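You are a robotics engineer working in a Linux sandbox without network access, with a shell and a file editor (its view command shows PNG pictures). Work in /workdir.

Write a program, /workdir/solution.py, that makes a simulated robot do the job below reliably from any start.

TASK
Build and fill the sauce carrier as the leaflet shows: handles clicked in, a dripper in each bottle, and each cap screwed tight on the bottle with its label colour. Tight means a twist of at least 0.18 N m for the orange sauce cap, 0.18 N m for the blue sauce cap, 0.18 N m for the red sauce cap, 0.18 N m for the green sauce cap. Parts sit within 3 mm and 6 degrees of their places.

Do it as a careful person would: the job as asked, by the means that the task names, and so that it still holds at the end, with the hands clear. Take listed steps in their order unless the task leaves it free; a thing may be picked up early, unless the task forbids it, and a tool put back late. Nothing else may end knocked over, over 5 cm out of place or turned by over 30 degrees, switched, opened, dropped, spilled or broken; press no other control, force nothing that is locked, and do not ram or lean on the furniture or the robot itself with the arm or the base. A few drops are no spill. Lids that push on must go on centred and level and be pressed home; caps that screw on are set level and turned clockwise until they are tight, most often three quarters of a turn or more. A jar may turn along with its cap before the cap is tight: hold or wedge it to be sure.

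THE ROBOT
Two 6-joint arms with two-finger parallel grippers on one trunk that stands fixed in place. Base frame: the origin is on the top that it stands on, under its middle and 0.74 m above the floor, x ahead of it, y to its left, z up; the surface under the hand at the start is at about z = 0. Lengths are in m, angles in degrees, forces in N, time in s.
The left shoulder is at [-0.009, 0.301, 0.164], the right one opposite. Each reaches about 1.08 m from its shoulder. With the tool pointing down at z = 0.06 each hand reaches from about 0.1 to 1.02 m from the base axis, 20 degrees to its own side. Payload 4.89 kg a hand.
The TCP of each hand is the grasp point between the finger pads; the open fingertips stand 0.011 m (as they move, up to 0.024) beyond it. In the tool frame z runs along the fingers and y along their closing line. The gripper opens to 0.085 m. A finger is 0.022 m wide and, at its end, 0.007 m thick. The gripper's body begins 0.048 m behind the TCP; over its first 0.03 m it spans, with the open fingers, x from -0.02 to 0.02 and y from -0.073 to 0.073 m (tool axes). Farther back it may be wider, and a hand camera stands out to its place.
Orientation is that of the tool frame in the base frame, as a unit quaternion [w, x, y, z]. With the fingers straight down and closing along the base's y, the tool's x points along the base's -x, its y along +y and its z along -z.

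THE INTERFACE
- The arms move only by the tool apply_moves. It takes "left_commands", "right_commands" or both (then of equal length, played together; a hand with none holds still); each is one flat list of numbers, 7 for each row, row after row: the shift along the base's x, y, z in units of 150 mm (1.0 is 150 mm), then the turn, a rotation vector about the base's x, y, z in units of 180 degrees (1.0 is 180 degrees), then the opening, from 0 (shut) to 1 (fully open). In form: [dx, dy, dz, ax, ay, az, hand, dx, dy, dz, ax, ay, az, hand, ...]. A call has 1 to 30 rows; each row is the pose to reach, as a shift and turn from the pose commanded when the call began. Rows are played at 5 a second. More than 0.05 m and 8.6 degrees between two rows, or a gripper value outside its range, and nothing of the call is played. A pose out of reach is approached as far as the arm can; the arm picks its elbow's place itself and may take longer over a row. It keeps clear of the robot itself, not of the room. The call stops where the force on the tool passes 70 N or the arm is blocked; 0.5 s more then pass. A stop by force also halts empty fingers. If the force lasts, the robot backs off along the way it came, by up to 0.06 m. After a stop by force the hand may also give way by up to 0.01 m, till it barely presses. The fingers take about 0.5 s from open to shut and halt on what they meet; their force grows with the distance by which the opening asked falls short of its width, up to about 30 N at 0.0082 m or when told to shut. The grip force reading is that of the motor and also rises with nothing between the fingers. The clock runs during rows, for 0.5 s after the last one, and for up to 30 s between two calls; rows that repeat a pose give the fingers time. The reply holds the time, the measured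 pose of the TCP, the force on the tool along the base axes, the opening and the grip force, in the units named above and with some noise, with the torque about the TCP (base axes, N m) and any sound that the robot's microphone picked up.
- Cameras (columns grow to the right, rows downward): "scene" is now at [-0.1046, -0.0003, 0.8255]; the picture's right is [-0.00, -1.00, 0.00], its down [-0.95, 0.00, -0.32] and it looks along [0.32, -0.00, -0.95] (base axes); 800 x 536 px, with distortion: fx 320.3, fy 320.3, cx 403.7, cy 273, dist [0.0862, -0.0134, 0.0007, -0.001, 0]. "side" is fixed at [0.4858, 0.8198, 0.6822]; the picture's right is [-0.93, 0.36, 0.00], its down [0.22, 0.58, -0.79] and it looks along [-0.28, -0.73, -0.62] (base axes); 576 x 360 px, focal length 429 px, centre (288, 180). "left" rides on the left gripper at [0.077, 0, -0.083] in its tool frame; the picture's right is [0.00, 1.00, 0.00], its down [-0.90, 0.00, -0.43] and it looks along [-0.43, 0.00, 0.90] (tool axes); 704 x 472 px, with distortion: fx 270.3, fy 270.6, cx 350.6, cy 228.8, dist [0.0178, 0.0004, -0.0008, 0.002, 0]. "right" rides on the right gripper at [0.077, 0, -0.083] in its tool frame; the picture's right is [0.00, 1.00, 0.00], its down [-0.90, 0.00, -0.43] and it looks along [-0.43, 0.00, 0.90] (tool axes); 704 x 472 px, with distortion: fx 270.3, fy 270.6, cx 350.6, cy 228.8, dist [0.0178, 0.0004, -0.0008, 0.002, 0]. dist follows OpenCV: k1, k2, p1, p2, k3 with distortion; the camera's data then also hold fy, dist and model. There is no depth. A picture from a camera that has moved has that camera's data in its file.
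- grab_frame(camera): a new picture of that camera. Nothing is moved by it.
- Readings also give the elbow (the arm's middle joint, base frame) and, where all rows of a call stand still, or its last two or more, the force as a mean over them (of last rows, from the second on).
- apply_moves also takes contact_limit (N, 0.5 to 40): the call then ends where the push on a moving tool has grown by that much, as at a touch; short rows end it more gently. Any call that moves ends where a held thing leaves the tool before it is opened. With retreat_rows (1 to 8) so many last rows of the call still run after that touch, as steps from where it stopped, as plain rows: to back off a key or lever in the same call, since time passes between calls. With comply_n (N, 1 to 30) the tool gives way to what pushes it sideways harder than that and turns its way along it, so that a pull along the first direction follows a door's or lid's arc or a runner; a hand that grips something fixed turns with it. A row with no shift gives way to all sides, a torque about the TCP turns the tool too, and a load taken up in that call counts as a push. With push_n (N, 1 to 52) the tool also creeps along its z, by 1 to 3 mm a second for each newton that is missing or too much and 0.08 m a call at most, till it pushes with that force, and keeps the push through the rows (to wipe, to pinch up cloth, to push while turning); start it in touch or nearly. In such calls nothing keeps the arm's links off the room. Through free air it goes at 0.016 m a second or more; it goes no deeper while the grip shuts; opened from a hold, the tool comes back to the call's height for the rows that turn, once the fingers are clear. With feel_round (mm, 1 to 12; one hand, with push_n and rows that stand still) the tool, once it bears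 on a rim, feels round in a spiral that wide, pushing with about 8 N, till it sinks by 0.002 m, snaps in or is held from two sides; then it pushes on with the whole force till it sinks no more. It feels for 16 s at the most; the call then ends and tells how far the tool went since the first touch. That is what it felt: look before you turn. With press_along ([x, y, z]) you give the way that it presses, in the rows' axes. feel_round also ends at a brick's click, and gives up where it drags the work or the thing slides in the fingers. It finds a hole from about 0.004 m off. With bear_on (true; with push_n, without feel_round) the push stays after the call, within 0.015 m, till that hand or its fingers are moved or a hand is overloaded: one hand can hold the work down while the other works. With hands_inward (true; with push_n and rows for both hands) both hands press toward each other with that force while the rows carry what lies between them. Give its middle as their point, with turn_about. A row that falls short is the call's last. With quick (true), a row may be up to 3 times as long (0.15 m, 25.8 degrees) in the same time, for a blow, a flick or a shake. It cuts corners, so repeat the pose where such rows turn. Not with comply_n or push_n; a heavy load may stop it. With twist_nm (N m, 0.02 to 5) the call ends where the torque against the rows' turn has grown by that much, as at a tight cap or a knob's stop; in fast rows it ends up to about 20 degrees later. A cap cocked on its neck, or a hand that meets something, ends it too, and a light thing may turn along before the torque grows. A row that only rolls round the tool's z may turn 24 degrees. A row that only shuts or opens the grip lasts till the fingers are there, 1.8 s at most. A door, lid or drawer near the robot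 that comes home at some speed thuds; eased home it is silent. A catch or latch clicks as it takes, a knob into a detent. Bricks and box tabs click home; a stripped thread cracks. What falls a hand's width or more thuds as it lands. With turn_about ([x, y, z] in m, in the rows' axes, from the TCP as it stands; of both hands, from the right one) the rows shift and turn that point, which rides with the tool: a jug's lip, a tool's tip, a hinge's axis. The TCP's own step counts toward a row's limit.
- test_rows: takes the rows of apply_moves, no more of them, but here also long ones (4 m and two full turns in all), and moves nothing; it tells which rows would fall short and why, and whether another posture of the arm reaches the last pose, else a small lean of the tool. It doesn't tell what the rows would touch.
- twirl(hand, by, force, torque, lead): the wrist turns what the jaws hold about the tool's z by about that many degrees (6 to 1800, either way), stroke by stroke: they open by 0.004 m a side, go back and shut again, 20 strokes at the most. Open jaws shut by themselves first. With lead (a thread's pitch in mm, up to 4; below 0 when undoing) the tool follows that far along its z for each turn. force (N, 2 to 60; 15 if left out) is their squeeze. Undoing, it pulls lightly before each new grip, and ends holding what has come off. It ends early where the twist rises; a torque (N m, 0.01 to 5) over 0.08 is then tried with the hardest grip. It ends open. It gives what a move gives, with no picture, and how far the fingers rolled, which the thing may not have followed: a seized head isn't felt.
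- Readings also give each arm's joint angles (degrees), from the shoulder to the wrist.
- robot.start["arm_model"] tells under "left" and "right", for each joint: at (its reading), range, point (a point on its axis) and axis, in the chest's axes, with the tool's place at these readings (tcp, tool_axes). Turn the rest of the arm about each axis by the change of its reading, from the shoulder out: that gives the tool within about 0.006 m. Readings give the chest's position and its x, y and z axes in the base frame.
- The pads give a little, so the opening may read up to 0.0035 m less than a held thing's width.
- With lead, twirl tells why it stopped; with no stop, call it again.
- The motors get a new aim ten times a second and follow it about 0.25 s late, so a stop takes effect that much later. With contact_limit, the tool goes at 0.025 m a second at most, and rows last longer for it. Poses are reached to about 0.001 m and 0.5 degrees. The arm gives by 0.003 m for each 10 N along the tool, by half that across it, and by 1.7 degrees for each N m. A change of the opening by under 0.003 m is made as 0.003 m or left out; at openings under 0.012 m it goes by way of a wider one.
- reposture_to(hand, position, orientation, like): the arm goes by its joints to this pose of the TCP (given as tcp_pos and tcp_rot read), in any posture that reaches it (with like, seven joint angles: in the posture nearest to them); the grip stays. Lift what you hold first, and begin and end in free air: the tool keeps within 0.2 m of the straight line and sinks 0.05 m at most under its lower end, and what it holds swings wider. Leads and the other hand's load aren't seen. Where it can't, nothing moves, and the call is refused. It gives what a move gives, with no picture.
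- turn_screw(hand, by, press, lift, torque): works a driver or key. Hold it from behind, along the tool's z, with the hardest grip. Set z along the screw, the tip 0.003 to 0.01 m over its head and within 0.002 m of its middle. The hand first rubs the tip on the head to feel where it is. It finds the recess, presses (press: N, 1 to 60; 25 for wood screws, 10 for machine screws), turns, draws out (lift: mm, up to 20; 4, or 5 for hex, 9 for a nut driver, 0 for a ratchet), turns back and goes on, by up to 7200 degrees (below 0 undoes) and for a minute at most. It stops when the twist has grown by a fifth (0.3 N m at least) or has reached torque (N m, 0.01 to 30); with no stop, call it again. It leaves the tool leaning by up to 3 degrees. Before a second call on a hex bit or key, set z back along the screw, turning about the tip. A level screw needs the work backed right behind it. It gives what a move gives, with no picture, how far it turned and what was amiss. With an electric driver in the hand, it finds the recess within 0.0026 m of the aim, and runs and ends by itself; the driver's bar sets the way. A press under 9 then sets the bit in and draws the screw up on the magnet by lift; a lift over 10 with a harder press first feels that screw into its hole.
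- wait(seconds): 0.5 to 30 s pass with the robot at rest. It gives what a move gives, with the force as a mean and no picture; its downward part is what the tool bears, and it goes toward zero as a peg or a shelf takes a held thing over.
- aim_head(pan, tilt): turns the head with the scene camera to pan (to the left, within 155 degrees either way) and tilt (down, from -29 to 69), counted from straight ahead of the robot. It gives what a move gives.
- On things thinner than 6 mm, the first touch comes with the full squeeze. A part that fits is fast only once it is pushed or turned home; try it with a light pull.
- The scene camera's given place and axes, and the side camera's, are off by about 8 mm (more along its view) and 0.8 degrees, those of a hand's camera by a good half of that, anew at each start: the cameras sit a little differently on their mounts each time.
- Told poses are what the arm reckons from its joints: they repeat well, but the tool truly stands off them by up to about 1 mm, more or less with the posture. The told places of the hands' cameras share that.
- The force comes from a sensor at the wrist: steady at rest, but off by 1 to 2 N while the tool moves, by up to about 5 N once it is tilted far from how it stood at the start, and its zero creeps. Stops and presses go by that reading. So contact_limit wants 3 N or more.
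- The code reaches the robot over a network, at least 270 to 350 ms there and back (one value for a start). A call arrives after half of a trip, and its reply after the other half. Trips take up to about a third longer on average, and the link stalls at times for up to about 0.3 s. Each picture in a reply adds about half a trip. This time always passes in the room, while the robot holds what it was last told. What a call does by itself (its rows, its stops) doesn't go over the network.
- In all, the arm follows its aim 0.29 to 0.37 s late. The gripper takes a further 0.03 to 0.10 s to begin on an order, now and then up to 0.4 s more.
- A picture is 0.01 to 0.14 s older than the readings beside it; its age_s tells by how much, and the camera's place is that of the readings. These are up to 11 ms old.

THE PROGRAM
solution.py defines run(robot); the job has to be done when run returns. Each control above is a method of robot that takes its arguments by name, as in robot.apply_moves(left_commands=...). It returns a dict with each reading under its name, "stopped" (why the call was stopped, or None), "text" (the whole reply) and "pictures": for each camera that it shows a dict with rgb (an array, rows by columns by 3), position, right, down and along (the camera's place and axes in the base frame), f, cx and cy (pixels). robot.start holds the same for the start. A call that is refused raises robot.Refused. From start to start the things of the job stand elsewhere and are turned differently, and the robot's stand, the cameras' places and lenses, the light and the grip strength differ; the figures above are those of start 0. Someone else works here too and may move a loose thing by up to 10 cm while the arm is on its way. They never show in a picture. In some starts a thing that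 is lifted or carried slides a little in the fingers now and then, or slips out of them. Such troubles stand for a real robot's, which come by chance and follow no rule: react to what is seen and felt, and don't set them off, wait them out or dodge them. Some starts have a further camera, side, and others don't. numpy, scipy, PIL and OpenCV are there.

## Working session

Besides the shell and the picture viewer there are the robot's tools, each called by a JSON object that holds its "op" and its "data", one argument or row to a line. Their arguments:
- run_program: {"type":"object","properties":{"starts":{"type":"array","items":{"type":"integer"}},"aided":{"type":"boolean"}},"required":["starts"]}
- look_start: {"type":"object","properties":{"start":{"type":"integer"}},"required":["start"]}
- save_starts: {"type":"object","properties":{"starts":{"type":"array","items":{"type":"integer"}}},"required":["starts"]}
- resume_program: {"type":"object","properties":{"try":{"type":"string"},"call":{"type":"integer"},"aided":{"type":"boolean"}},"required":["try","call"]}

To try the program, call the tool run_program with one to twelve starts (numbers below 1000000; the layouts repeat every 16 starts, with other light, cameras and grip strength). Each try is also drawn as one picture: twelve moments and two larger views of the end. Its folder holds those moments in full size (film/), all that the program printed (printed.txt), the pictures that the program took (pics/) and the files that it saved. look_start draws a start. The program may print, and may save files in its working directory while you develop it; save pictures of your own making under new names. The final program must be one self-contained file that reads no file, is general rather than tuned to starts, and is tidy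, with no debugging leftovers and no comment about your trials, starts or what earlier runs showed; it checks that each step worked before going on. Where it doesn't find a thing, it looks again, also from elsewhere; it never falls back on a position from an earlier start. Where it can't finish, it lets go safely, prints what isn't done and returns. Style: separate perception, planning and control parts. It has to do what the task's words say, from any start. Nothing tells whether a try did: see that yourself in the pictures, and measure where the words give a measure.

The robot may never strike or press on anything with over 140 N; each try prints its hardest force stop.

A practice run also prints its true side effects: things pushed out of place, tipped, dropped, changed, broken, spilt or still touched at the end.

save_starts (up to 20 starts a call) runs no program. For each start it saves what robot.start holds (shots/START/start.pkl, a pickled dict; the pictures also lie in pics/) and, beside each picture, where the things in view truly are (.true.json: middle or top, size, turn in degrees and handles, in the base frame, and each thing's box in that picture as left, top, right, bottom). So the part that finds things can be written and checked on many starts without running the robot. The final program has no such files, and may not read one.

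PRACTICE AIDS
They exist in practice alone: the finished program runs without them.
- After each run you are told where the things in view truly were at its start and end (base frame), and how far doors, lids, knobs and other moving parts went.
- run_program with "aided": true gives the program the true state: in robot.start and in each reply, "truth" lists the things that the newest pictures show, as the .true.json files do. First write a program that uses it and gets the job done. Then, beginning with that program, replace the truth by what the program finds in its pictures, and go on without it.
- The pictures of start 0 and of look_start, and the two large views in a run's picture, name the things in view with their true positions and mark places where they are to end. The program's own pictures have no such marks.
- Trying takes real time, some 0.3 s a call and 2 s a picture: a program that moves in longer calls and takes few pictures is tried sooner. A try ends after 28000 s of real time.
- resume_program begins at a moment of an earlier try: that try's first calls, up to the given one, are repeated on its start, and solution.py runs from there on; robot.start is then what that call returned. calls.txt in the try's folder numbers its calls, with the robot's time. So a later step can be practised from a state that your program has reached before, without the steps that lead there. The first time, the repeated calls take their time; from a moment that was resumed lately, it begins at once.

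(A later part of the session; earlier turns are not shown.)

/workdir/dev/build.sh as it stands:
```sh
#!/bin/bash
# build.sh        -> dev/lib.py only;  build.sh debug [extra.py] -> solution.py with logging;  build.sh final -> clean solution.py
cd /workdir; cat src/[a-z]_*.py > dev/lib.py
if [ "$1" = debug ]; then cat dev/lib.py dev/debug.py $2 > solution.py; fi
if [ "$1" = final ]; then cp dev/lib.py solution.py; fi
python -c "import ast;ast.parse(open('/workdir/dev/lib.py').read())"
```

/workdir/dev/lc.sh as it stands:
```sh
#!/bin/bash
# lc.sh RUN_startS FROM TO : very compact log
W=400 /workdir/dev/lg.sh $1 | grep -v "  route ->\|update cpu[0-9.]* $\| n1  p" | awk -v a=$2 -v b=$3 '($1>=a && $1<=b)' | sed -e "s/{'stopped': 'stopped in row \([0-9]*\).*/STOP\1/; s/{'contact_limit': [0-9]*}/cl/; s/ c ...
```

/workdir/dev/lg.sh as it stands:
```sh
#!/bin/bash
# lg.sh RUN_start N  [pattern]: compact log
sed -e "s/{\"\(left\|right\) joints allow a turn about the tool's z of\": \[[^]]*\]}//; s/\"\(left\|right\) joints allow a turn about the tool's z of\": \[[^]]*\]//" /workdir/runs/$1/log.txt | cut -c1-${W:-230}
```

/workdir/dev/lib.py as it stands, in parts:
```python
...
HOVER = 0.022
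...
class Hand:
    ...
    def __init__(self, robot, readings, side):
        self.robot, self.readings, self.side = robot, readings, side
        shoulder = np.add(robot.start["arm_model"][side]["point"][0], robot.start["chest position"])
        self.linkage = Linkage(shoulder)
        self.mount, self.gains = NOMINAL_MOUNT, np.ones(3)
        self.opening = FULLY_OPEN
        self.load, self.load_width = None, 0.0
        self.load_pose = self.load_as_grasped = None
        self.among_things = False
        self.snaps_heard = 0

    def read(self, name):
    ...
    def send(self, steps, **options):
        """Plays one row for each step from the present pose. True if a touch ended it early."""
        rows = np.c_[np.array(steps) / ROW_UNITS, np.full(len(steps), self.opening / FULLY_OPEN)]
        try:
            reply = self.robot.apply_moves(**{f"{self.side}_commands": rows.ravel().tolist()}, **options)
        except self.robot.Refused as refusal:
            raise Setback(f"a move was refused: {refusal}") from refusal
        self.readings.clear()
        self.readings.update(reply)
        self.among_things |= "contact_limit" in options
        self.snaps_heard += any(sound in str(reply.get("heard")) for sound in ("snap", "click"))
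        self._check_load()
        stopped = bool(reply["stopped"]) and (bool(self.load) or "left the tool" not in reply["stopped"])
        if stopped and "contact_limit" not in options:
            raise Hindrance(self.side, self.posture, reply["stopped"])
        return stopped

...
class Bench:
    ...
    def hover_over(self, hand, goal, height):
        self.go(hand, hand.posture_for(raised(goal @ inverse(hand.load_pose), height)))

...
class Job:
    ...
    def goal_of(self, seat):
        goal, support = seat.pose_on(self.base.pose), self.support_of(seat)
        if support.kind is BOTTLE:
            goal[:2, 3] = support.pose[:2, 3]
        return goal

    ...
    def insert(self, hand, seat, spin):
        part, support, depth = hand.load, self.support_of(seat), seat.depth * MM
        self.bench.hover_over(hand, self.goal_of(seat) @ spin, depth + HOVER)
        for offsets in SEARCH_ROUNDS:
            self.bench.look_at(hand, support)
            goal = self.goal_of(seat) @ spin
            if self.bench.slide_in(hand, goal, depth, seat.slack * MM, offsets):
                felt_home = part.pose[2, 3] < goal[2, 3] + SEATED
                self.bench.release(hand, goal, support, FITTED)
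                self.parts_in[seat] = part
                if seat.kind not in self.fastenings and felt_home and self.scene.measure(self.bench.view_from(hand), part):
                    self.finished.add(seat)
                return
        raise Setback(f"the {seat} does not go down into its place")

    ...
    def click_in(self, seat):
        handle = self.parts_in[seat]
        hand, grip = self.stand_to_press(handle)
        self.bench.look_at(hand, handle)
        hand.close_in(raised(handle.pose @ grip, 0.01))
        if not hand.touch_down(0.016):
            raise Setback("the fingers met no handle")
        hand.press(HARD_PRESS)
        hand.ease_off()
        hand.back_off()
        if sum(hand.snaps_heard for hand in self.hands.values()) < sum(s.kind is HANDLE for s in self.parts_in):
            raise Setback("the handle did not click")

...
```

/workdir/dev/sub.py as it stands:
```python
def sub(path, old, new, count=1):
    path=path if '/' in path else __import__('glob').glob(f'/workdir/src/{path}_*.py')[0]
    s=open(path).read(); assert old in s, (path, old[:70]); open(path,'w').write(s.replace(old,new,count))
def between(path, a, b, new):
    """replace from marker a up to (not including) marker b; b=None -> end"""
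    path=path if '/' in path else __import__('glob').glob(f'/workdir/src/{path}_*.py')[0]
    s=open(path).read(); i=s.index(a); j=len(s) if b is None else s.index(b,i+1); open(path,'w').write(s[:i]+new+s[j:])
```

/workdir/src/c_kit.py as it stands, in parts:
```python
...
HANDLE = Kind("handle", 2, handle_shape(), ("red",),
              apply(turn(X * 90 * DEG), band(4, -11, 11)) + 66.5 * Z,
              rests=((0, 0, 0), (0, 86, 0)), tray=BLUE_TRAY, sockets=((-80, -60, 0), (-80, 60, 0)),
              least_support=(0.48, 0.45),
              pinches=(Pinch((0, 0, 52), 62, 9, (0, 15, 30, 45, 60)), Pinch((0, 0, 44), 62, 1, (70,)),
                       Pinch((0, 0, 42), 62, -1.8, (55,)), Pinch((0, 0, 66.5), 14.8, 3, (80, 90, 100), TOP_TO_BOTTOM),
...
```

```bash
cd /workdir && dev/lc.sh 027_start53 694 772 | grep -v "route\|go_to\|stand_before" | grep -v " mv l n[0-9]* p.*\] $" | cut -c1-160 | head -60
```

```text
695 find blue tray white tray base bottle cap handle
696 update ~< handle [483.3 420. 16.8] y179.0 up-0.09 loose> true-est[ 3.2 -0.2 -1.5] yaw1.0 tilt93
696 find base handle
696 pick_up < handle [483.3 420. 16.8] y179.0 up-0.09 loose> T(left w14.8 lean90 c3.10)
698 closeup True < handle [488.1 419.2 19. ] y-158.7 up-0.14 loose> moved[-0.38 0.23 -0.59] sup0.51 true-est[ 2.1 -0.5 -2. ] yaw1.0 tilt93
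700 mv l n10 cl p[510.4 484. 29.9] w28.9 F[0.6 0.3 0.9] T[ 0. 0.12 -0.02] 
705 inhand handle [ 0. 0. 0. -0.33 0.25 1.85] sup0.64 true-est[ 0.4 0.6 -2.5] yaw2.0 tilt94
705 set_down left [450. 193.2 2.9]
708 inhand handle [-0. 0. -0. 0.03 -0.14 2.27] sup0.52 true-est[-0.2 0.6 -1.2] yaw-82.0 tilt82
709 lower_load left [450. 193.2 2.9] 0.0210
710 mv l n4 cl p[447.4 258.2 49.3] w14.8 F[0.1 0. 0.4] T[0. 0.03 0. ] 
715 mv l n20 cl p[447.3 257.7 27.9] w14.8 F[0.8 0.5 1.9] T[-0.12 0.1 0.02] STOP14
715 lower_load -> -0.0007
717 find base handle
717 pick_up < handle [450. 193.2 2.9] y90.0 up0.07 loose> T(left w62 lean55 c4.46)
719 closeup True < handle [450.2 192.4 2.9] y90.9 up0.07 loose> moved[ 0.16 -0.76 0.86] sup0.52 true-est[ 0.4 0.8 -0.4] yaw-88.0 tilt86
721 mv l n9 cl p[449.3 245.3 23.1] w75.5 F[ 0.9 0.5 -0.6] T[-0.12 0.13 -0.1 ] 
726 inhand handle [-0. -0. -0. -0. -0. -0.] sup0.71 true-est[0.6 0.1 0.1] yaw-84.0 tilt86
726 set_down left [255.2 390. 4. ]
729 inhand handle [ 0. -0. 0. -0. -0. -0.] sup0.67 true-est[0.1 0.3 0.4] yaw0.0 tilt1
730 lower_load left [255.2 390. 4. ] 0.0210
731 mv l n4 cl p[272.3 389.8 78.3] w60.3 F[ 0.1 -0.7 1. ] T[ 0.16 -0.13 -0.08] 
734 mv l n20 cl p[271.9 389.9 57.4] w60.3 F[0.1 0. 2.7] T[ 0.03 -0.13 0.01] STOP14
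734 lower_load -> -0.0001
736 find base handle
736 pick_up < handle [255.2 390. 4. ] y179.9 up1.00 loose> T(left w62 lean15 c1.40)
738 closeup True < handle [255.2 390.1 4. ] y0.1 up1.00 loose> moved[-0.02 0.07 0.18] sup0.52 true-est[-0.1 0.9 0.1] yaw0.0 tilt3
738 PRINT Setback: the left arm does not see the handle where it was.
738 recover 
738 find base handle
738 pick_up < handle [255.2 390.1 4. ] y0.1 up1.00 loose> T(right w62 lean0 c0.82)
740 mv r n18 p[ 336.2 -759.1 314.6] w76.2 F[ 0.1 -1.2 -0.2] T[ 0.16 -0.01 0.02] 
741 mv r n18 p[ 492.7 -186.2 288.2] w76.2 F[ 0.5 -0.6 -0.3] T[0.1 0.05 0.01] 
742 mv r n21 p[262.4 389.4 134.8] w76.2 F[ 0.6 -0.9 -0.1] T[0.16 0.08 0.01] 
743 closeup True < handle [255.1 390.7 4. ] y-0.4 up1.00 loose> moved[-0.06 0.58 -0.52] sup0.55 true-est[-0.1 0.3 0.1] yaw0.0 tilt3
744 mv r n3 p[260.2 391. 105.6] w76.2 F[ 0.3 -0.7 0.2] T[0.11 0.04 0.03] 
745 mv r n10 cl p[258.5 390.3 65.5] w76.2 F[ 1. -0.2 0.2] T[0.04 0.14 0.02] 
750 mv r n2 p[258.3 391.1 64.9] w60.3 F[ 1.1 -0.2 0.2] T[0.06 0.19 0. ] 
751 mv r n5 p[257.8 390.7 124.7] w60.3 F[ 0.4 -0.7 -0.8] T[ 0.12 0.06 -0.01] 
752 inhand handle [ 0. -0. 0. -0. 0. 0.] sup0.59 true-est[ 0.5 -0.8 0.1] yaw0.0 tilt3
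752 insert right handle(128.4, 0, 53) [0. 0. 0.]
753 mv r n12 p[442.1 71.7 306.8] w60.3 F[ 0.9 0. -0.9] T[0.02 0.14 0. ] 
754 mv r n5 p[441.7 72.3 155.3] w60.3 F[ 0.5 -0.4 -0.5] T[0.06 0.07 0.04] 
755 inhand handle [0. 0. 0. 0. 0. 0.] sup0.54 true-est[-0.6 -1.4 -0.4] yaw-21.0 tilt0
755 closeup True < base [322.8 119.1 0. ] y-21.0 up1.00 loose> moved[0.79 1.04 0.13] sup0.80 true-est[-0.8 -1.1 -0. ] yaw-21.0 tilt0
756 mv r n3 p[442.6 72.3 146.9] w60.3 F[ 0.8 -0.7 -0.9] T[0.12 0.11 0.03] 
756 lower_load right [442.7 73.2 53. ] 0.0220
757 mv r n4 cl p[442.4 73.6 135.7] w60.3 F[ 0.6 -1.1 -0.8] T[0.16 0.09 0.02] 
761 mv r n21 cl p[442.7 73.4 114.3] w60.3 F[0.4 0. 0.8] T[0.12 0.07 0.04] STOP14
761 lower_load -> 0.0005
762 mv r n2 p[442.7 73.4 114.2] w75.1 F[ 1.3 -0.7 -0.3] T[0.1 0.18 0.03] 
763 mv r n5 p[442.6 72.6 183.4] w75.1 F[ 0.9 0. -1.1] T[0.01 0.12 0. ] 
763 click_in handle(128.4, 0, 53)
764 mv r n2 p[442.7 73. 221.7] w0.0 F[ 0.1 -0.5 -0.3] T[ 0.07 0.01 -0.01] 
765 closeup True < handle [442.6 72.2 53. ] y-21.3 up1.00 fitted> moved[-0.08 -0.92 -0.3 ] sup0.39 true-est[-0.6 0.8 0.1] yaw-21.0 tilt0
766 mv r n3 p[442.8 72.6 200.5] w0.0 F[ 0.7 -0.8 -0.3] T[0.14 0.08 0.02] 
767 mv r n9 cl p[442.7 72. 161.2] w0.0 F[ 0.8 -0.4 -0.5] T[0.08 0.11 0.02] 
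768 mv r n10 cl p[442.9 72.2 151.1] w0.0 F[ 1. -1.2 0.2] T[0.18 0.14 0.03] STOP8
769 mv r n8 {'push_n': 51, 'press_along': [0, 0, -1], 'bear_on': True} p[442.8 72.5 149.5] w0.0 F[-6.2 -8.3 50.3] T[-0.08 0.34 0.03] {'heard': 'snap'}
770 mv r n5 p[442.8 72.1 149.9] w0.0 F[1.9 2.5 3.8] T[0.14 0.08 0.01] 
```

```bash
cd /workdir/dev && cat > tmp.py <<'E'
from sub import *
sub('h','        self.snaps_heard = 0\n','        self.heard_click = False\n')
sub('h','self.snaps_heard += any(','self.heard_click |= any(')
sub('i','''        if sum(hand.snaps_heard for hand in self.hands.values()) < sum(s.kind is HANDLE for s in self.parts_in):
''','''        if not any(hand.heard_click for hand in self.hands.values()):
''')
sub('i','''        self.bench.hover_over(hand, self.goal_of(seat) @ spin, depth + HOVER)
''','''        self.bench.hover_over(hand, self.goal_of(seat) @ spin, depth + HOVER)
        for either in self.hands.values():
            either.heard_click = False
''')
E
python tmp.py; cd ..; dev/build.sh debug
```

```text
(no output)
```

{"op": "run_program", "data": {
  "starts": [64,65,66,68,69,70,71,72,73,74,76,79],
  "aided": true
}}

```text
start 64: the program ran to its end; ended at 1634 s after 709 calls; force stops 0; side effects: none; picture: runs/028_start64/film.png
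truly, at the start (base frame, m): sauce carrier base middle [0.23, -0.019, 0.036], turned -34.0 degrees; notched side slat middle [0.406, 0.3, 0.032], turned -90.0 degrees; notched side slat middle [0.348, 0.3, 0.032], turned -90.0 degrees; divider middle [0.286, 0.388, 0.032], turned -90.0 degrees; divider middle [0.286, 0.3, 0.032], turned -90.0 degrees; divider middle [0.286, 0.212, 0.032], turned -90.0 degrees; comeback sauce bottle middle [0.25, -0.36, 0.075], turned -90.0 degrees; white dripper middle [0.39, -0.21, 0.015], turned -90.0 degrees; ranch sauce bottle middle [0.39, -0.36, 0.075], turned -90.0 degrees; white dripper middle [0.32, -0.21, 0.015], turned -90.0 degrees; hot pepper sauce bottle middle [-0.048, -0.181, 0.023], turned 44.0 degrees; white dripper middle [0.25, -0.21, 0.015], turned -90.0 degrees; green tomato sauce bottle middle [0.32, -0.36, 0.075], turned -90.0 degrees; white dripper middle [0.18, -0.21, 0.015], turned -90.0 degrees; wire carrier handle middle [0.206, 0.36, 0.041], turned 0.0 degrees; wire carrier handle middle [0.206, 0.241, 0.041], turned 0.0 degrees
truly, at the end (base frame, m): sauce carrier base middle [0.295, 0.015, 0.036], turned -34.0 degrees; notched side slat middle [0.311, 0.041, 0.04], turned -34.0 degrees; notched side slat middle [0.277, -0.009, 0.04], turned -34.0 degrees; divider middle [0.341, -0.016, 0.04], turned -124.0 degrees; divider middle [0.247, 0.049, 0.04], turned 56.0 degrees; divider middle [0.294, 0.016, 0.04], turned -124.0 degrees; comeback sauce bottle middle [0.225, 0.064, 0.083], turned -131.0 degrees; white dripper middle [0.225, 0.064, 0.156], turned -180.0 degrees; ranch sauce bottle middle [0.271, 0.032, 0.083], turned -156.0 degrees; hot pepper sauce bottle middle [0.319, -0.001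, 0.083], turned 30.0 degrees; white dripper middle [0.271, 0.032, 0.156], turned 175.0 degrees; green tomato sauce bottle middle [0.364, -0.032, 0.083], turned -170.0 degrees; white dripper middle [0.319, -0.001, 0.156], turned 147.0 degrees; wire carrier handle middle [0.401, -0.056, 0.089], turned -35.0 degrees; wire carrier handle middle [0.189, 0.088, 0.089], turned -35.0 degrees; orange sauce cap middle [0.225, 0.064, 0.155], turned -7.0 degrees
54 Setback: the fingers did not close on the base.
709 The carrier is built and filled.
calls 709 sim 1633 cpu 252

start 65: the program ran to its end; ended at 1622 s after 712 calls; force stops 0; side effects: none; picture: runs/028_start65/film.png
truly, at the start (base frame, m): sauce carrier base middle [0.343, 0.135, 0.036], turned -131.0 degrees; notched side slat middle [0.455, 0.45, 0.032], turned -90.0 degrees; notched side slat middle [0.397, 0.45, 0.032], turned -90.0 degrees; divider middle [0.335, 0.538, 0.032], turned -90.0 degrees; divider middle [0.335, 0.45, 0.032], turned -90.0 degrees; divider middle [0.335, 0.362, 0.032], turned -90.0 degrees; comeback sauce bottle middle [0.3, -0.21, 0.075], turned -90.0 degrees; white dripper middle [0.44, -0.06, 0.015], turned -90.0 degrees; ranch sauce bottle middle [0.44, -0.21, 0.075], turned -90.0 degrees; white dripper middle [0.37, -0.06, 0.015], turned -90.0 degrees; hot pepper sauce bottle middle [0.218, -0.157, 0.075], turned -117.0 degrees; white dripper middle [0.3, -0.06, 0.015], turned -90.0 degrees; green tomato sauce bottle middle [0.37, -0.21, 0.075], turned -90.0 degrees; white dripper middle [0.23, -0.06, 0.015], turned -90.0 degrees; wire carrier handle middle [0.255, 0.39, 0.041], turned 0.0 degrees; orange sauce cap middle [0.37, -0.135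, 0.019], turned -90.0 degrees
truly, at the end (base frame, m): sauce carrier base middle [0.344, 0.134, 0.036], turned -131.0 degrees; notched side slat middle [0.321, 0.154, 0.04], turned -131.0 degrees; notched side slat middle [0.367, 0.113, 0.04], turned -131.0 degrees; divider middle [0.306, 0.09, 0.04], turned 139.0 degrees; divider middle [0.381, 0.176, 0.04], turned 139.0 degrees; divider middle [0.344, 0.133, 0.04], turned 139.0 degrees; comeback sauce bottle middle [0.4, 0.197, 0.083], turned -162.0 degrees; white dripper middle [0.4, 0.198, 0.156], turned 167.0 degrees; ranch sauce bottle middle [0.363, 0.155, 0.083], turned -178.0 degrees; white dripper middle [0.287, 0.069, 0.156], turned 153.0 degrees; hot pepper sauce bottle middle [0.326, 0.112, 0.083], turned 155.0 degrees; white dripper middle [0.326, 0.113, 0.156], turned 162.0 degrees; green tomato sauce bottle middle [0.287, 0.069, 0.083], turned 168.0 degrees; white dripper middle [0.363, 0.155, 0.156], turned -178.0 degrees; wire carrier handle middle [0.26, 0.038, 0.089], turned -131.0 degrees; wire carrier handle middle [0.428, 0.23, 0.089], turned 48.0 degrees
712 The carrier is built and filled.
calls 712 sim 1622 cpu 179

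start 66: the program ran to its end; ended at 1868 s after 845 calls; force stops 0; side effects: none; picture: runs/028_start66/film.png
truly, at the start (base frame, m): sauce carrier base middle [0.309, 0.59, 0.036], turned -91.0 degrees; notched side slat middle [0.405, 0.9, 0.032], turned -90.0 degrees; notched side slat middle [0.347, 0.9, 0.032], turned -90.0 degrees; divider middle [0.285, 0.988, 0.032], turned -90.0 degrees; divider middle [0.285, 0.9, 0.032], turned -90.0 degrees; divider middle [0.285, 0.812, 0.032], turned -90.0 degrees; comeback sauce bottle middle [0.251, 0.24, 0.075], turned -90.0 degrees; white dripper middle [0.391, 0.389, 0.015], turned -90.0 degrees; ranch sauce bottle middle [0.391, 0.24, 0.075], turned -90.0 degrees; hot pepper sauce bottle middle [0.039, 0.13, 0.023], turned 169.0 degrees; white dripper middle [0.251, 0.39, 0.015], turned -90.0 degrees; green tomato sauce bottle middle [0.321, 0.24, 0.075], turned -90.0 degrees; white dripper middle [0.181, 0.39, 0.015], turned -90.0 degrees; wire carrier handle middle [0.205, 0.96, 0.041], turned 0.0 degrees; wire carrier handle middle [0.205, 0.84, 0.041], turned 0.0 degrees; orange sauce cap middle [0.321, 0.315, 0.019], turned -90.0 degrees
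truly, at the end (base frame, m): sauce carrier base middle [0.31, 0.59, 0.036], turned -91.0 degrees; notched side slat middle [0.279, 0.592, 0.04], turned -91.0 degrees; notched side slat middle [0.341, 0.59, 0.04], turned -91.0 degrees; divider middle [0.309, 0.534, 0.04], turned 179.0 degrees; divider middle [0.312, 0.647, 0.04], turned 179.0 degrees; divider middle [0.309, 0.591, 0.04], turned 178.0 degrees; comeback sauce bottle middle [0.312, 0.675, 0.083], turned -160.0 degrees; white dripper middle [0.308, 0.504, 0.156], turned 154.0 degrees; ranch sauce bottle middle [0.31, 0.618, 0.083], turned -152.0 degrees; hot pepper sauce bottle middle [0.309, 0.562, 0.083], turned -22.0 degrees; white dripper middle [0.31, 0.618, 0.156], turned -123.0 degrees; green tomato sauce bottle middle [0.308, 0.504, 0.083], turned -174.0 degrees; white dripper middle [0.312, 0.675, 0.156], turned -159.0 degrees; wire carrier handle middle [0.307, 0.463, 0.089], turned -92.0 degrees; wire carrier handle middle [0.313, 0.718, 0.089], turned -91.0 degrees; orange sauce cap middle [0.312, 0.675, 0.155], turned -2.0 degrees
374 Setback: the left arm fell short of its aim.
700 Setback: the fingers did not close on the cap.
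845 The carrier is built and filled.
calls 845 sim 1868 cpu 283

start 68: the program ran to its end; ended at 1978 s after 646 calls; force stops 0; side effects: none; picture: runs/028_start68/film.png
truly, at the start (base frame, m): sauce carrier base middle [0.237, 0.013, 0.036], turned 163.0 degrees; notched side slat middle [0.406, 0.3, 0.032], turned -90.0 degrees; notched side slat middle [0.348, 0.3, 0.032], turned -90.0 degrees; divider middle [0.286, 0.388, 0.032], turned -90.0 degrees; divider middle [0.286, 0.3, 0.032], turned -90.0 degrees; divider middle [0.286, 0.212, 0.032], turned -90.0 degrees; comeback sauce bottle middle [0.25, -0.36, 0.075], turned -90.0 degrees; white dripper middle [0.39, -0.179, 0.014], turned 52.0 degrees; ranch sauce bottle middle [0.39, -0.36, 0.075], turned -90.0 degrees; white dripper middle [0.301, -0.176, 0.015], turned -125.0 degrees; hot pepper sauce bottle middle [0.369, -0.212, 0.026], turned 108.0 degrees; white dripper middle [0.25, -0.21, 0.015], turned -90.0 degrees; green tomato sauce bottle middle [0.32, -0.36, 0.075], turned -90.0 degrees; white dripper middle [0.18, -0.21, 0.015], turned -90.0 degrees; wire carrier handle middle [0.206, 0.36, 0.041], turned 0.0 degrees; wire carrier handle middle [0.206, 0.24, 0.041], turned 0.0 degrees
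truly, at the end (base frame, m): sauce carrier base middle [0.263, -0.075, 0.036], turned 160.0 degrees; notched side slat middle [0.252, -0.104, 0.04], turned -20.0 degrees; notched side slat middle [0.273, -0.046, 0.04], turned -20.0 degrees; divider middle [0.208, -0.055, 0.04], turned -110.0 degrees; divider middle [0.316, -0.094, 0.04], turned -110.0 degrees; divider middle [0.262, -0.075, 0.04], turned -110.0 degrees; comeback sauce bottle middle [0.346, -0.103, 0.083], turned -48.0 degrees; white dripper middle [0.398, -0.183, 0.014], turned 28.0 degrees; ranch sauce bottle middle [0.291, -0.085, 0.083], turned -51.0 degrees; white dripper middle [0.317, -0.118, 0.069], turned 149.0 degrees; hot pepper sauce bottle middle [0.237, -0.067, 0.083], turned -100.0 degrees; white dripper middle [0.291, -0.085, 0.156], turned -80.0 degrees; green tomato sauce bottle middle [0.183, -0.045, 0.083], turned -95.0 degrees; white dripper middle [0.237, -0.066, 0.156], turned -84.0 degrees; wire carrier handle middle [0.206, 0.36, 0.041], turned 0.0 degrees; wire carrier handle middle [0.206, 0.241, 0.041], turned 0.0 degrees
32 Setback: the fingers did not close on the base.
388 Setback: it can't find: dripper.
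403 Setback: the fingers did not close on the dripper.
415 Setback: the fingers did not close on the dripper.
472 Setback: it can't find: dripper.
476 Setback: the right arm does not see the dripper where it was.
529 Setback: it can't find: dripper.
587 Setback: it can't find: dripper.
642 Setback: it can't find: dripper.
646 Not done: green dripper, orange cap, blue cap, red cap, green cap, handle, handle.
calls 646 sim 1978 cpu 597

start 69: the program ran to its end; ended at 1455 s after 645 calls; force stops 0; side effects: none; picture: runs/028_start69/film.png
truly, at the start (base frame, m): sauce carrier base middle [0.32, 0.119, 0.036], turned -20.0 degrees; notched side slat middle [0.455, 0.45, 0.032], turned -90.0 degrees; notched side slat middle [0.397, 0.45, 0.032], turned -90.0 degrees; divider middle [0.335, 0.538, 0.032], turned -90.0 degrees; divider middle [0.335, 0.45, 0.032], turned -90.0 degrees; divider middle [0.335, 0.362, 0.032], turned -90.0 degrees; comeback sauce bottle middle [0.3, -0.21, 0.075], turned -90.0 degrees; white dripper middle [0.44, -0.06, 0.015], turned -90.0 degrees; ranch sauce bottle middle [0.44, -0.21, 0.075], turned -90.0 degrees; white dripper middle [0.37, -0.06, 0.015], turned -90.0 degrees; hot pepper sauce bottle middle [0.095, -0.091, 0.071], turned 65.0 degrees; white dripper middle [0.3, -0.06, 0.015], turned -90.0 degrees; green tomato sauce bottle middle [0.37, -0.21, 0.075], turned -90.0 degrees; white dripper middle [0.23, -0.06, 0.015], turned -90.0 degrees; wire carrier handle middle [0.255, 0.51, 0.041], turned 0.0 degrees; wire carrier handle middle [0.255, 0.39, 0.041], turned 0.0 degrees
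truly, at the end (base frame, m): sauce carrier base middle [0.321, 0.119, 0.036], turned -20.0 degrees; notched side slat middle [0.31, 0.091, 0.04], turned 160.0 degrees; notched side slat middle [0.331, 0.148, 0.04], turned 160.0 degrees; divider middle [0.373, 0.1, 0.04], turned -110.0 degrees; divider middle [0.32, 0.12, 0.04], turned -110.0 degrees; divider middle [0.266, 0.14, 0.04], turned -110.0 degrees; comeback sauce bottle middle [0.24, 0.149, 0.083], turned 161.0 degrees; white dripper middle [0.348, 0.109, 0.156], turned 149.0 degrees; ranch sauce bottle middle [0.294, 0.129, 0.083], turned 151.0 degrees; white dripper middle [0.4, 0.09, 0.156], turned 147.0 degrees; hot pepper sauce bottle middle [0.348, 0.109, 0.083], turned -24.0 degrees; white dripper middle [0.24, 0.149, 0.156], turned 143.0 degrees; green tomato sauce bottle middle [0.4, 0.09, 0.083], turned 163.0 degrees; white dripper middle [0.293, 0.129, 0.156], turned 166.0 degrees; wire carrier handle middle [0.441, 0.075, 0.089], turned -20.0 degrees; wire carrier handle middle [0.201, 0.164, 0.089], turned -21.0 degrees
645 The carrier is built and filled.
calls 645 sim 1455 cpu 147

start 70: the program ran to its end; ended at 1596 s after 689 calls; force stops 0; side effects: none; picture: runs/028_start70/film.png
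truly, at the start (base frame, m): sauce carrier base middle [0.304, 0.518, 0.036], turned -158.0 degrees; notched side slat middle [0.454, 0.843, 0.032], turned -91.0 degrees; notched side slat middle [0.396, 0.843, 0.032], turned -91.0 degrees; divider middle [0.335, 0.932, 0.032], turned -91.0 degrees; divider middle [0.334, 0.844, 0.032], turned -91.0 degrees; divider middle [0.333, 0.756, 0.032], turned -91.0 degrees; comeback sauce bottle middle [0.3, 0.19, 0.075], turned -90.0 degrees; white dripper middle [0.44, 0.34, 0.015], turned -90.0 degrees; ranch sauce bottle middle [0.44, 0.19, 0.075], turned -90.0 degrees; white dripper middle [0.37, 0.34, 0.015], turned -90.0 degrees; hot pepper sauce bottle middle [0.243, 0.105, 0.071], turned -89.0 degrees; white dripper middle [0.3, 0.34, 0.015], turned -90.0 degrees; green tomato sauce bottle middle [0.37, 0.19, 0.075], turned -90.0 degrees; white dripper middle [0.23, 0.34, 0.015], turned -90.0 degrees; wire carrier handle middle [0.255, 0.905, 0.041], turned -1.0 degrees; wire carrier handle middle [0.253, 0.785, 0.041], turned -1.0 degrees
truly, at the end (base frame, m): sauce carrier base middle [0.325, 0.538, 0.036], turned 160.0 degrees; notched side slat middle [0.315, 0.509, 0.04], turned -20.0 degrees; notched side slat middle [0.336, 0.567, 0.04], turned -20.0 degrees; divider middle [0.379, 0.519, 0.04], turned -110.0 degrees; divider middle [0.272, 0.558, 0.04], turned -110.0 degrees; divider middle [0.325, 0.538, 0.04], turned -110.0 degrees; comeback sauce bottle middle [0.406, 0.51, 0.083], turned -161.0 degrees; white dripper middle [0.245, 0.567, 0.156], turned -142.0 degrees; ranch sauce bottle middle [0.352, 0.529, 0.083], turned -158.0 degrees; white dripper middle [0.297, 0.548, 0.156], turned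 -167.0 degrees; hot pepper sauce bottle middle [0.297, 0.548, 0.083], turned -109.0 degrees; white dripper middle [0.406, 0.51, 0.156], turned 167.0 degrees; green tomato sauce bottle middle [0.245, 0.566, 0.083], turned -126.0 degrees; wire carrier handle middle [0.204, 0.582, 0.089], turned -20.0 degrees; wire carrier handle middle [0.445, 0.495, 0.089], turned -19.0 degrees; orange sauce cap middle [0.406, 0.51, 0.155], turned -44.0 degrees
67 Setback: the slat slipped out of the fingers.
689 The carrier is built and filled.
calls 689 sim 1596 cpu 287

start 71: the program ran to its end; ended at 1489 s after 678 calls; force stops 0; side effects: none; picture: runs/028_start71/film.png
truly, at the start (base frame, m): sauce carrier base middle [0.312, 0.162, 0.036], turned -180.0 degrees; notched side slat middle [0.455, 0.45, 0.032], turned -90.0 degrees; notched side slat middle [0.397, 0.45, 0.032], turned -90.0 degrees; divider middle [0.335, 0.538, 0.032], turned -90.0 degrees; divider middle [0.335, 0.45, 0.032], turned -90.0 degrees; divider middle [0.335, 0.362, 0.032], turned -90.0 degrees; comeback sauce bottle middle [0.3, -0.21, 0.075], turned -90.0 degrees; white dripper middle [0.44, -0.06, 0.015], turned -90.0 degrees; ranch sauce bottle middle [0.44, -0.21, 0.075], turned -90.0 degrees; white dripper middle [0.37, -0.06, 0.015], turned -90.0 degrees; hot pepper sauce bottle middle [0.045, -0.095, 0.071], turned 179.0 degrees; white dripper middle [0.3, -0.06, 0.015], turned -90.0 degrees; green tomato sauce bottle middle [0.37, -0.21, 0.075], turned -90.0 degrees; white dripper middle [0.23, -0.06, 0.015], turned -90.0 degrees; wire carrier handle middle [0.255, 0.39, 0.041], turned 0.0 degrees; orange sauce cap middle [0.37, -0.135, 0.019],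 turned -90.0 degrees
truly, at the end (base frame, m): sauce carrier base middle [0.314, 0.162, 0.036], turned -180.0 degrees; notched side slat middle [0.314, 0.193, 0.04], turned -180.0 degrees; notched side slat middle [0.314, 0.132, 0.04], turned -180.0 degrees; divider middle [0.256, 0.162, 0.04], turned -90.0 degrees; divider middle [0.371, 0.163, 0.04], turned -90.0 degrees; divider middle [0.314, 0.163, 0.04], turned -90.0 degrees; comeback sauce bottle middle [0.399, 0.163, 0.083], turned 161.0 degrees; white dripper middle [0.228, 0.162, 0.156], turned 149.0 degrees; ranch sauce bottle middle [0.341, 0.163, 0.083], turned 176.0 degrees; white dripper middle [0.342, 0.162, 0.156], turned 146.0 degrees; hot pepper sauce bottle middle [0.285, 0.162, 0.083], turned 103.0 degrees; white dripper middle [0.285, 0.163, 0.156], turned -179.0 degrees; green tomato sauce bottle middle [0.228, 0.162, 0.083], turned 164.0 degrees; white dripper middle [0.399, 0.163, 0.156], turned 145.0 degrees; wire carrier handle middle [0.186, 0.161, 0.089], turned -180.0 degrees; wire carrier handle middle [0.442, 0.163, 0.089], turned 0.0 degrees
678 The carrier is built and filled.
calls 678 sim 1489 cpu 159

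start 72: the program ran to its end; ended at 1537 s after 673 calls; force stops 0; side effects: none; picture: runs/028_start72/film.png
truly, at the start (base frame, m): sauce carrier base middle [0.348, 0.253, 0.036], turned -131.0 degrees; notched side slat middle [0.455, 0.55, 0.032], turned -90.0 degrees; notched side slat middle [0.397, 0.55, 0.032], turned -90.0 degrees; divider middle [0.335, 0.638, 0.032], turned -90.0 degrees; divider middle [0.335, 0.55, 0.032], turned -90.0 degrees; divider middle [0.335, 0.462, 0.032], turned -90.0 degrees; comeback sauce bottle middle [0.3, -0.11, 0.075], turned -90.0 degrees; white dripper middle [0.44, 0.04, 0.015], turned -90.0 degrees; ranch sauce bottle middle [0.44, -0.11, 0.075], turned -90.0 degrees; white dripper middle [0.37, 0.04, 0.015], turned -90.0 degrees; hot pepper sauce bottle middle [0.149, -0.14, 0.071], turned -116.0 degrees; white dripper middle [0.3, 0.04, 0.015], turned -90.0 degrees; green tomato sauce bottle middle [0.37, -0.11, 0.075], turned -90.0 degrees; white dripper middle [0.23, 0.04, 0.015], turned -90.0 degrees; wire carrier handle middle [0.255, 0.61, 0.041], turned 0.0 degrees; wire carrier handle middle [0.255, 0.49, 0.041], turned 0.0 degrees
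truly, at the end (base frame, m): sauce carrier base middle [0.351, 0.253, 0.036], turned -132.0 degrees; notched side slat middle [0.374, 0.232, 0.04], turned -132.0 degrees; notched side slat middle [0.329, 0.273, 0.04], turned -132.0 degrees; divider middle [0.314, 0.211, 0.04], turned 137.0 degrees; divider middle [0.39, 0.295, 0.04], turned 137.0 degrees; divider middle [0.352, 0.252, 0.04], turned 138.0 degrees; comeback sauce bottle middle [0.409, 0.315, 0.083], turned -158.0 degrees; ranch sauce bottle middle [0.369, 0.274, 0.083], turned -180.0 degrees; hot pepper sauce bottle middle [0.331, 0.231, 0.083], turned 178.0 degrees; green tomato sauce bottle middle [0.294, 0.189, 0.083], turned 173.0 degrees; wire carrier handle middle [0.265, 0.158, 0.089], turned -132.0 degrees; wire carrier handle middle [0.437, 0.348, 0.089], turned 47.0 degrees; orange sauce cap middle [0.409, 0.315, 0.155], turned -31.0 degrees; blue sauce cap middle [0.369, 0.274, 0.155], turned 50.0 degrees; red sauce cap middle [0.331, 0.231, 0.155], turned -61.0 degrees; green sauce cap middle [0.294, 0.189, 0.155], turned -63.0 degrees
273 Setback: the fingers did not close on the dripper.
610 Setback: the handle slipped out of the fingers.
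673 The carrier is built and filled.
calls 673 sim 1537 cpu 175

start 73: the program ran to its end; ended at 1577 s after 714 calls; force stops 0; side effects: none; picture: runs/028_start73/film.png
truly, at the start (base frame, m): sauce carrier base middle [0.309, 0.582, 0.036], turned 18.0 degrees; notched side slat middle [0.455, 0.85, 0.032], turned -90.0 degrees; notched side slat middle [0.397, 0.85, 0.032], turned -90.0 degrees; divider middle [0.335, 0.938, 0.032], turned -90.0 degrees; divider middle [0.335, 0.85, 0.032], turned -90.0 degrees; divider middle [0.335, 0.762, 0.032], turned -90.0 degrees; comeback sauce bottle middle [0.3, 0.19, 0.075], turned -90.0 degrees; white dripper middle [0.44, 0.34, 0.015], turned -90.0 degrees; ranch sauce bottle middle [0.44, 0.19, 0.075], turned -90.0 degrees; white dripper middle [0.37, 0.34, 0.015], turned -90.0 degrees; hot pepper sauce bottle middle [0.1, 0.165, 0.071], turned 31.0 degrees; white dripper middle [0.3, 0.34, 0.015], turned -90.0 degrees; green tomato sauce bottle middle [0.37, 0.19, 0.075], turned -90.0 degrees; white dripper middle [0.23, 0.34, 0.015], turned -90.0 degrees; wire carrier handle middle [0.255, 0.91, 0.041], turned 0.0 degrees; wire carrier handle middle [0.255, 0.79, 0.041], turned 0.0 degrees
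truly, at the end (base frame, m): sauce carrier base middle [0.338, 0.59, 0.036], turned 5.0 degrees; notched side slat middle [0.337, 0.62, 0.04], turned -175.0 degrees; notched side slat middle [0.342, 0.559, 0.04], turned 5.0 degrees; divider middle [0.397, 0.595, 0.04], turned -85.0 degrees; divider middle [0.283, 0.586, 0.04], turned -85.0 degrees; divider middle [0.339, 0.59, 0.04], turned -85.0 degrees; comeback sauce bottle middle [0.254, 0.582, 0.083], turned -119.0 degrees; white dripper middle [0.254, 0.582, 0.156], turned -149.0 degrees; ranch sauce bottle middle [0.31, 0.587, 0.083], turned -134.0 degrees; white dripper middle [0.424, 0.597, 0.156], turned -178.0 degrees; hot pepper sauce bottle middle [0.367, 0.592, 0.083], turned -1.0 degrees; white dripper middle [0.31, 0.587, 0.156], turned -161.0 degrees; green tomato sauce bottle middle [0.424, 0.597, 0.083], turned -148.0 degrees; wire carrier handle middle [0.211, 0.58, 0.089], turned 4.0 degrees; wire carrier handle middle [0.466, 0.6, 0.089], turned 5.0 degrees; orange sauce cap middle [0.254, 0.582, 0.155], turned -34.0 degrees
676 Setback: the handle slipped out of the fingers.
714 The carrier is built and filled.
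calls 714 sim 1577 cpu 187

start 74: the program ran to its end; ended at 1766 s after 804 calls; force stops 0; side effects: none; picture: runs/028_start74/film.png
truly, at the start (base frame, m): sauce carrier base middle [0.333, 0.497, 0.036], turned -111.0 degrees; notched side slat middle [0.405, 0.8, 0.032], turned -90.0 degrees; notched side slat middle [0.347, 0.8, 0.032], turned -90.0 degrees; divider middle [0.285, 0.888, 0.032], turned -90.0 degrees; divider middle [0.285, 0.8, 0.032], turned -90.0 degrees; divider middle [0.285, 0.712, 0.032], turned -90.0 degrees; comeback sauce bottle middle [0.25, 0.14, 0.075], turned -90.0 degrees; white dripper middle [0.39, 0.29, 0.015], turned -90.0 degrees; ranch sauce bottle middle [0.39, 0.14, 0.075], turned -90.0 degrees; white dripper middle [0.32, 0.29, 0.015], turned -90.0 degrees; hot pepper sauce bottle middle [0.079, 0.103, 0.071], turned -165.0 degrees; white dripper middle [0.25, 0.29, 0.015], turned -90.0 degrees; green tomato sauce bottle middle [0.32, 0.14, 0.075], turned -90.0 degrees; white dripper middle [0.18, 0.29, 0.015], turned -90.0 degrees; wire carrier handle middle [0.205, 0.86, 0.041], turned 0.0 degrees; wire carrier handle middle [0.205, 0.74, 0.041], turned 0.0 degrees
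truly, at the end (base frame, m): sauce carrier base middle [0.333, 0.499, 0.036], turned -111.0 degrees; notched side slat middle [0.362, 0.487, 0.04], turned -111.0 degrees; notched side slat middle [0.304, 0.51, 0.04], turned -111.0 degrees; divider middle [0.333, 0.499, 0.04], turned -21.0 degrees; divider middle [0.313, 0.446, 0.04], turned 159.0 degrees; divider middle [0.353, 0.552, 0.04], turned 159.0 degrees; comeback sauce bottle middle [0.364, 0.577, 0.083], turned -131.0 degrees; white dripper middle [0.302, 0.419, 0.156], turned 152.0 degrees; ranch sauce bottle middle [0.343, 0.525, 0.083], turned -155.0 degrees; white dripper middle [0.364, 0.578, 0.156], turned -160.0 degrees; hot pepper sauce bottle middle [0.323, 0.472, 0.083], turned 120.0 degrees; white dripper middle [0.343, 0.525, 0.156], turned 144.0 degrees; green tomato sauce bottle middle [0.303, 0.419, 0.083], turned 173.0 degrees; white dripper middle [0.323, 0.472, 0.156], turned 129.0 degrees; wire carrier handle middle [0.288, 0.379, 0.089], turned -111.0 degrees; wire carrier handle middle [0.378, 0.618, 0.089], turned 69.0 degrees
804 The carrier is built and filled.
calls 804 sim 1766 cpu 182

start 76: the program ran to its end; ended at 1576 s after 709 calls; force stops 0; side effects: none; picture: runs/028_start76/film.png
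truly, at the start (base frame, m): sauce carrier base middle [0.331, 0.283, 0.036], turned 178.0 degrees; notched side slat middle [0.455, 0.65, 0.032], turned -90.0 degrees; notched side slat middle [0.397, 0.65, 0.032], turned -90.0 degrees; divider middle [0.335, 0.738, 0.032], turned -90.0 degrees; divider middle [0.335, 0.65, 0.032], turned -90.0 degrees; divider middle [0.335, 0.562, 0.032], turned -90.0 degrees; comeback sauce bottle middle [0.3, -0.01, 0.075], turned -90.0 degrees; white dripper middle [0.44, 0.14, 0.015], turned -90.0 degrees; ranch sauce bottle middle [0.44, -0.01, 0.075], turned -90.0 degrees; white dripper middle [0.37, 0.14, 0.015], turned -90.0 degrees; hot pepper sauce bottle middle [0.126, -0.041, 0.071], turned 172.0 degrees; white dripper middle [0.3, 0.14, 0.015], turned -90.0 degrees; green tomato sauce bottle middle [0.37, -0.01, 0.075], turned -90.0 degrees; white dripper middle [0.23, 0.14, 0.015], turned -90.0 degrees; wire carrier handle middle [0.255, 0.71, 0.041], turned 0.0 degrees; wire carrier handle middle [0.255, 0.59, 0.041], turned 0.0 degrees
truly, at the end (base frame, m): sauce carrier base middle [0.33, 0.273, 0.036], turned -169.0 degrees; notched side slat middle [0.324, 0.304, 0.04], turned -169.0 degrees; notched side slat middle [0.336, 0.244, 0.04], turned -169.0 degrees; divider middle [0.274, 0.264, 0.04], turned -79.0 degrees; divider middle [0.387, 0.285, 0.04], turned -79.0 degrees; divider middle [0.33, 0.273, 0.04], turned -79.0 degrees; comeback sauce bottle middle [0.414, 0.289, 0.083], turned -172.0 degrees; white dripper middle [0.246, 0.258, 0.156], turned 160.0 degrees; ranch sauce bottle middle [0.357, 0.278, 0.083], turned -175.0 degrees; white dripper middle [0.302, 0.268, 0.156], turned 174.0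 degrees; hot pepper sauce bottle middle [0.302, 0.268, 0.083], turned 106.0 degrees; white dripper middle [0.358, 0.277, 0.156], turned 171.0 degrees; green tomato sauce bottle middle [0.246, 0.258, 0.083], turned 170.0 degrees; white dripper middle [0.414, 0.289, 0.156], turned -170.0 degrees; wire carrier handle middle [0.204, 0.249, 0.089], turned -169.0 degrees; wire carrier handle middle [0.456, 0.297, 0.089], turned -169.0 degrees
418 Setback: the fingers did not close on the cap.
709 The carrier is built and filled.
calls 709 sim 1576 cpu 207

start 79: the program ran to its end; ended at 1469 s after 647 calls; force stops 0; side effects: none; picture: runs/028_start79/film.png
truly, at the start (base frame, m): sauce carrier base middle [0.306, 0.252, 0.036], turned -24.0 degrees; notched side slat middle [0.455, 0.55, 0.032], turned -90.0 degrees; notched side slat middle [0.397, 0.55, 0.032], turned -90.0 degrees; divider middle [0.335, 0.638, 0.032], turned -90.0 degrees; divider middle [0.335, 0.55, 0.032], turned -90.0 degrees; divider middle [0.335, 0.462, 0.032], turned -90.0 degrees; comeback sauce bottle middle [0.3, -0.11, 0.075], turned -90.0 degrees; white dripper middle [0.44, 0.04, 0.015], turned -90.0 degrees; ranch sauce bottle middle [0.44, -0.11, 0.075], turned -90.0 degrees; white dripper middle [0.37, 0.04, 0.015], turned -90.0 degrees; hot pepper sauce bottle middle [0.06, -0.105, 0.071], turned -103.0 degrees; white dripper middle [0.3, 0.04, 0.015], turned -90.0 degrees; green tomato sauce bottle middle [0.37, -0.11, 0.075], turned -90.0 degrees; white dripper middle [0.23, 0.04, 0.015], turned -90.0 degrees; wire carrier handle middle [0.255, 0.61, 0.041], turned 0.0 degrees; wire carrier handle middle [0.255, 0.49, 0.041], turned 0.0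 degrees
truly, at the end (base frame, m): sauce carrier base middle [0.321, 0.21, 0.036], turned -11.0 degrees; notched side slat middle [0.327, 0.24, 0.04], turned -11.0 degrees; notched side slat middle [0.315, 0.18, 0.04], turned 169.0 degrees; divider middle [0.377, 0.2, 0.04], turned -101.0 degrees; divider middle [0.265, 0.222, 0.04], turned -101.0 degrees; divider middle [0.32, 0.211, 0.04], turned -101.0 degrees; comeback sauce bottle middle [0.238, 0.227, 0.083], turned 180.0 degrees; ranch sauce bottle middle [0.292, 0.215, 0.083], turned 166.0 degrees; white dripper middle [0.238, 0.227, 0.156], turned 168.0 degrees; hot pepper sauce bottle middle [0.349, 0.205, 0.083], turned -162.0 degrees; white dripper middle [0.349, 0.205, 0.156], turned 167.0 degrees; green tomato sauce bottle middle [0.405, 0.194, 0.083], turned -180.0 degrees; white dripper middle [0.405, 0.195, 0.156], turned 175.0 degrees; wire carrier handle middle [0.195, 0.235, 0.089], turned -11.0 degrees; wire carrier handle middle [0.446, 0.186, 0.089], turned -11.0 degrees; orange sauce cap middle [0.238, 0.227, 0.155], turned -66.0 degrees
313 Setback: the fingers did not close on the dripper.
647 The carrier is built and filled.
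calls 647 sim 1469 cpu 230
```

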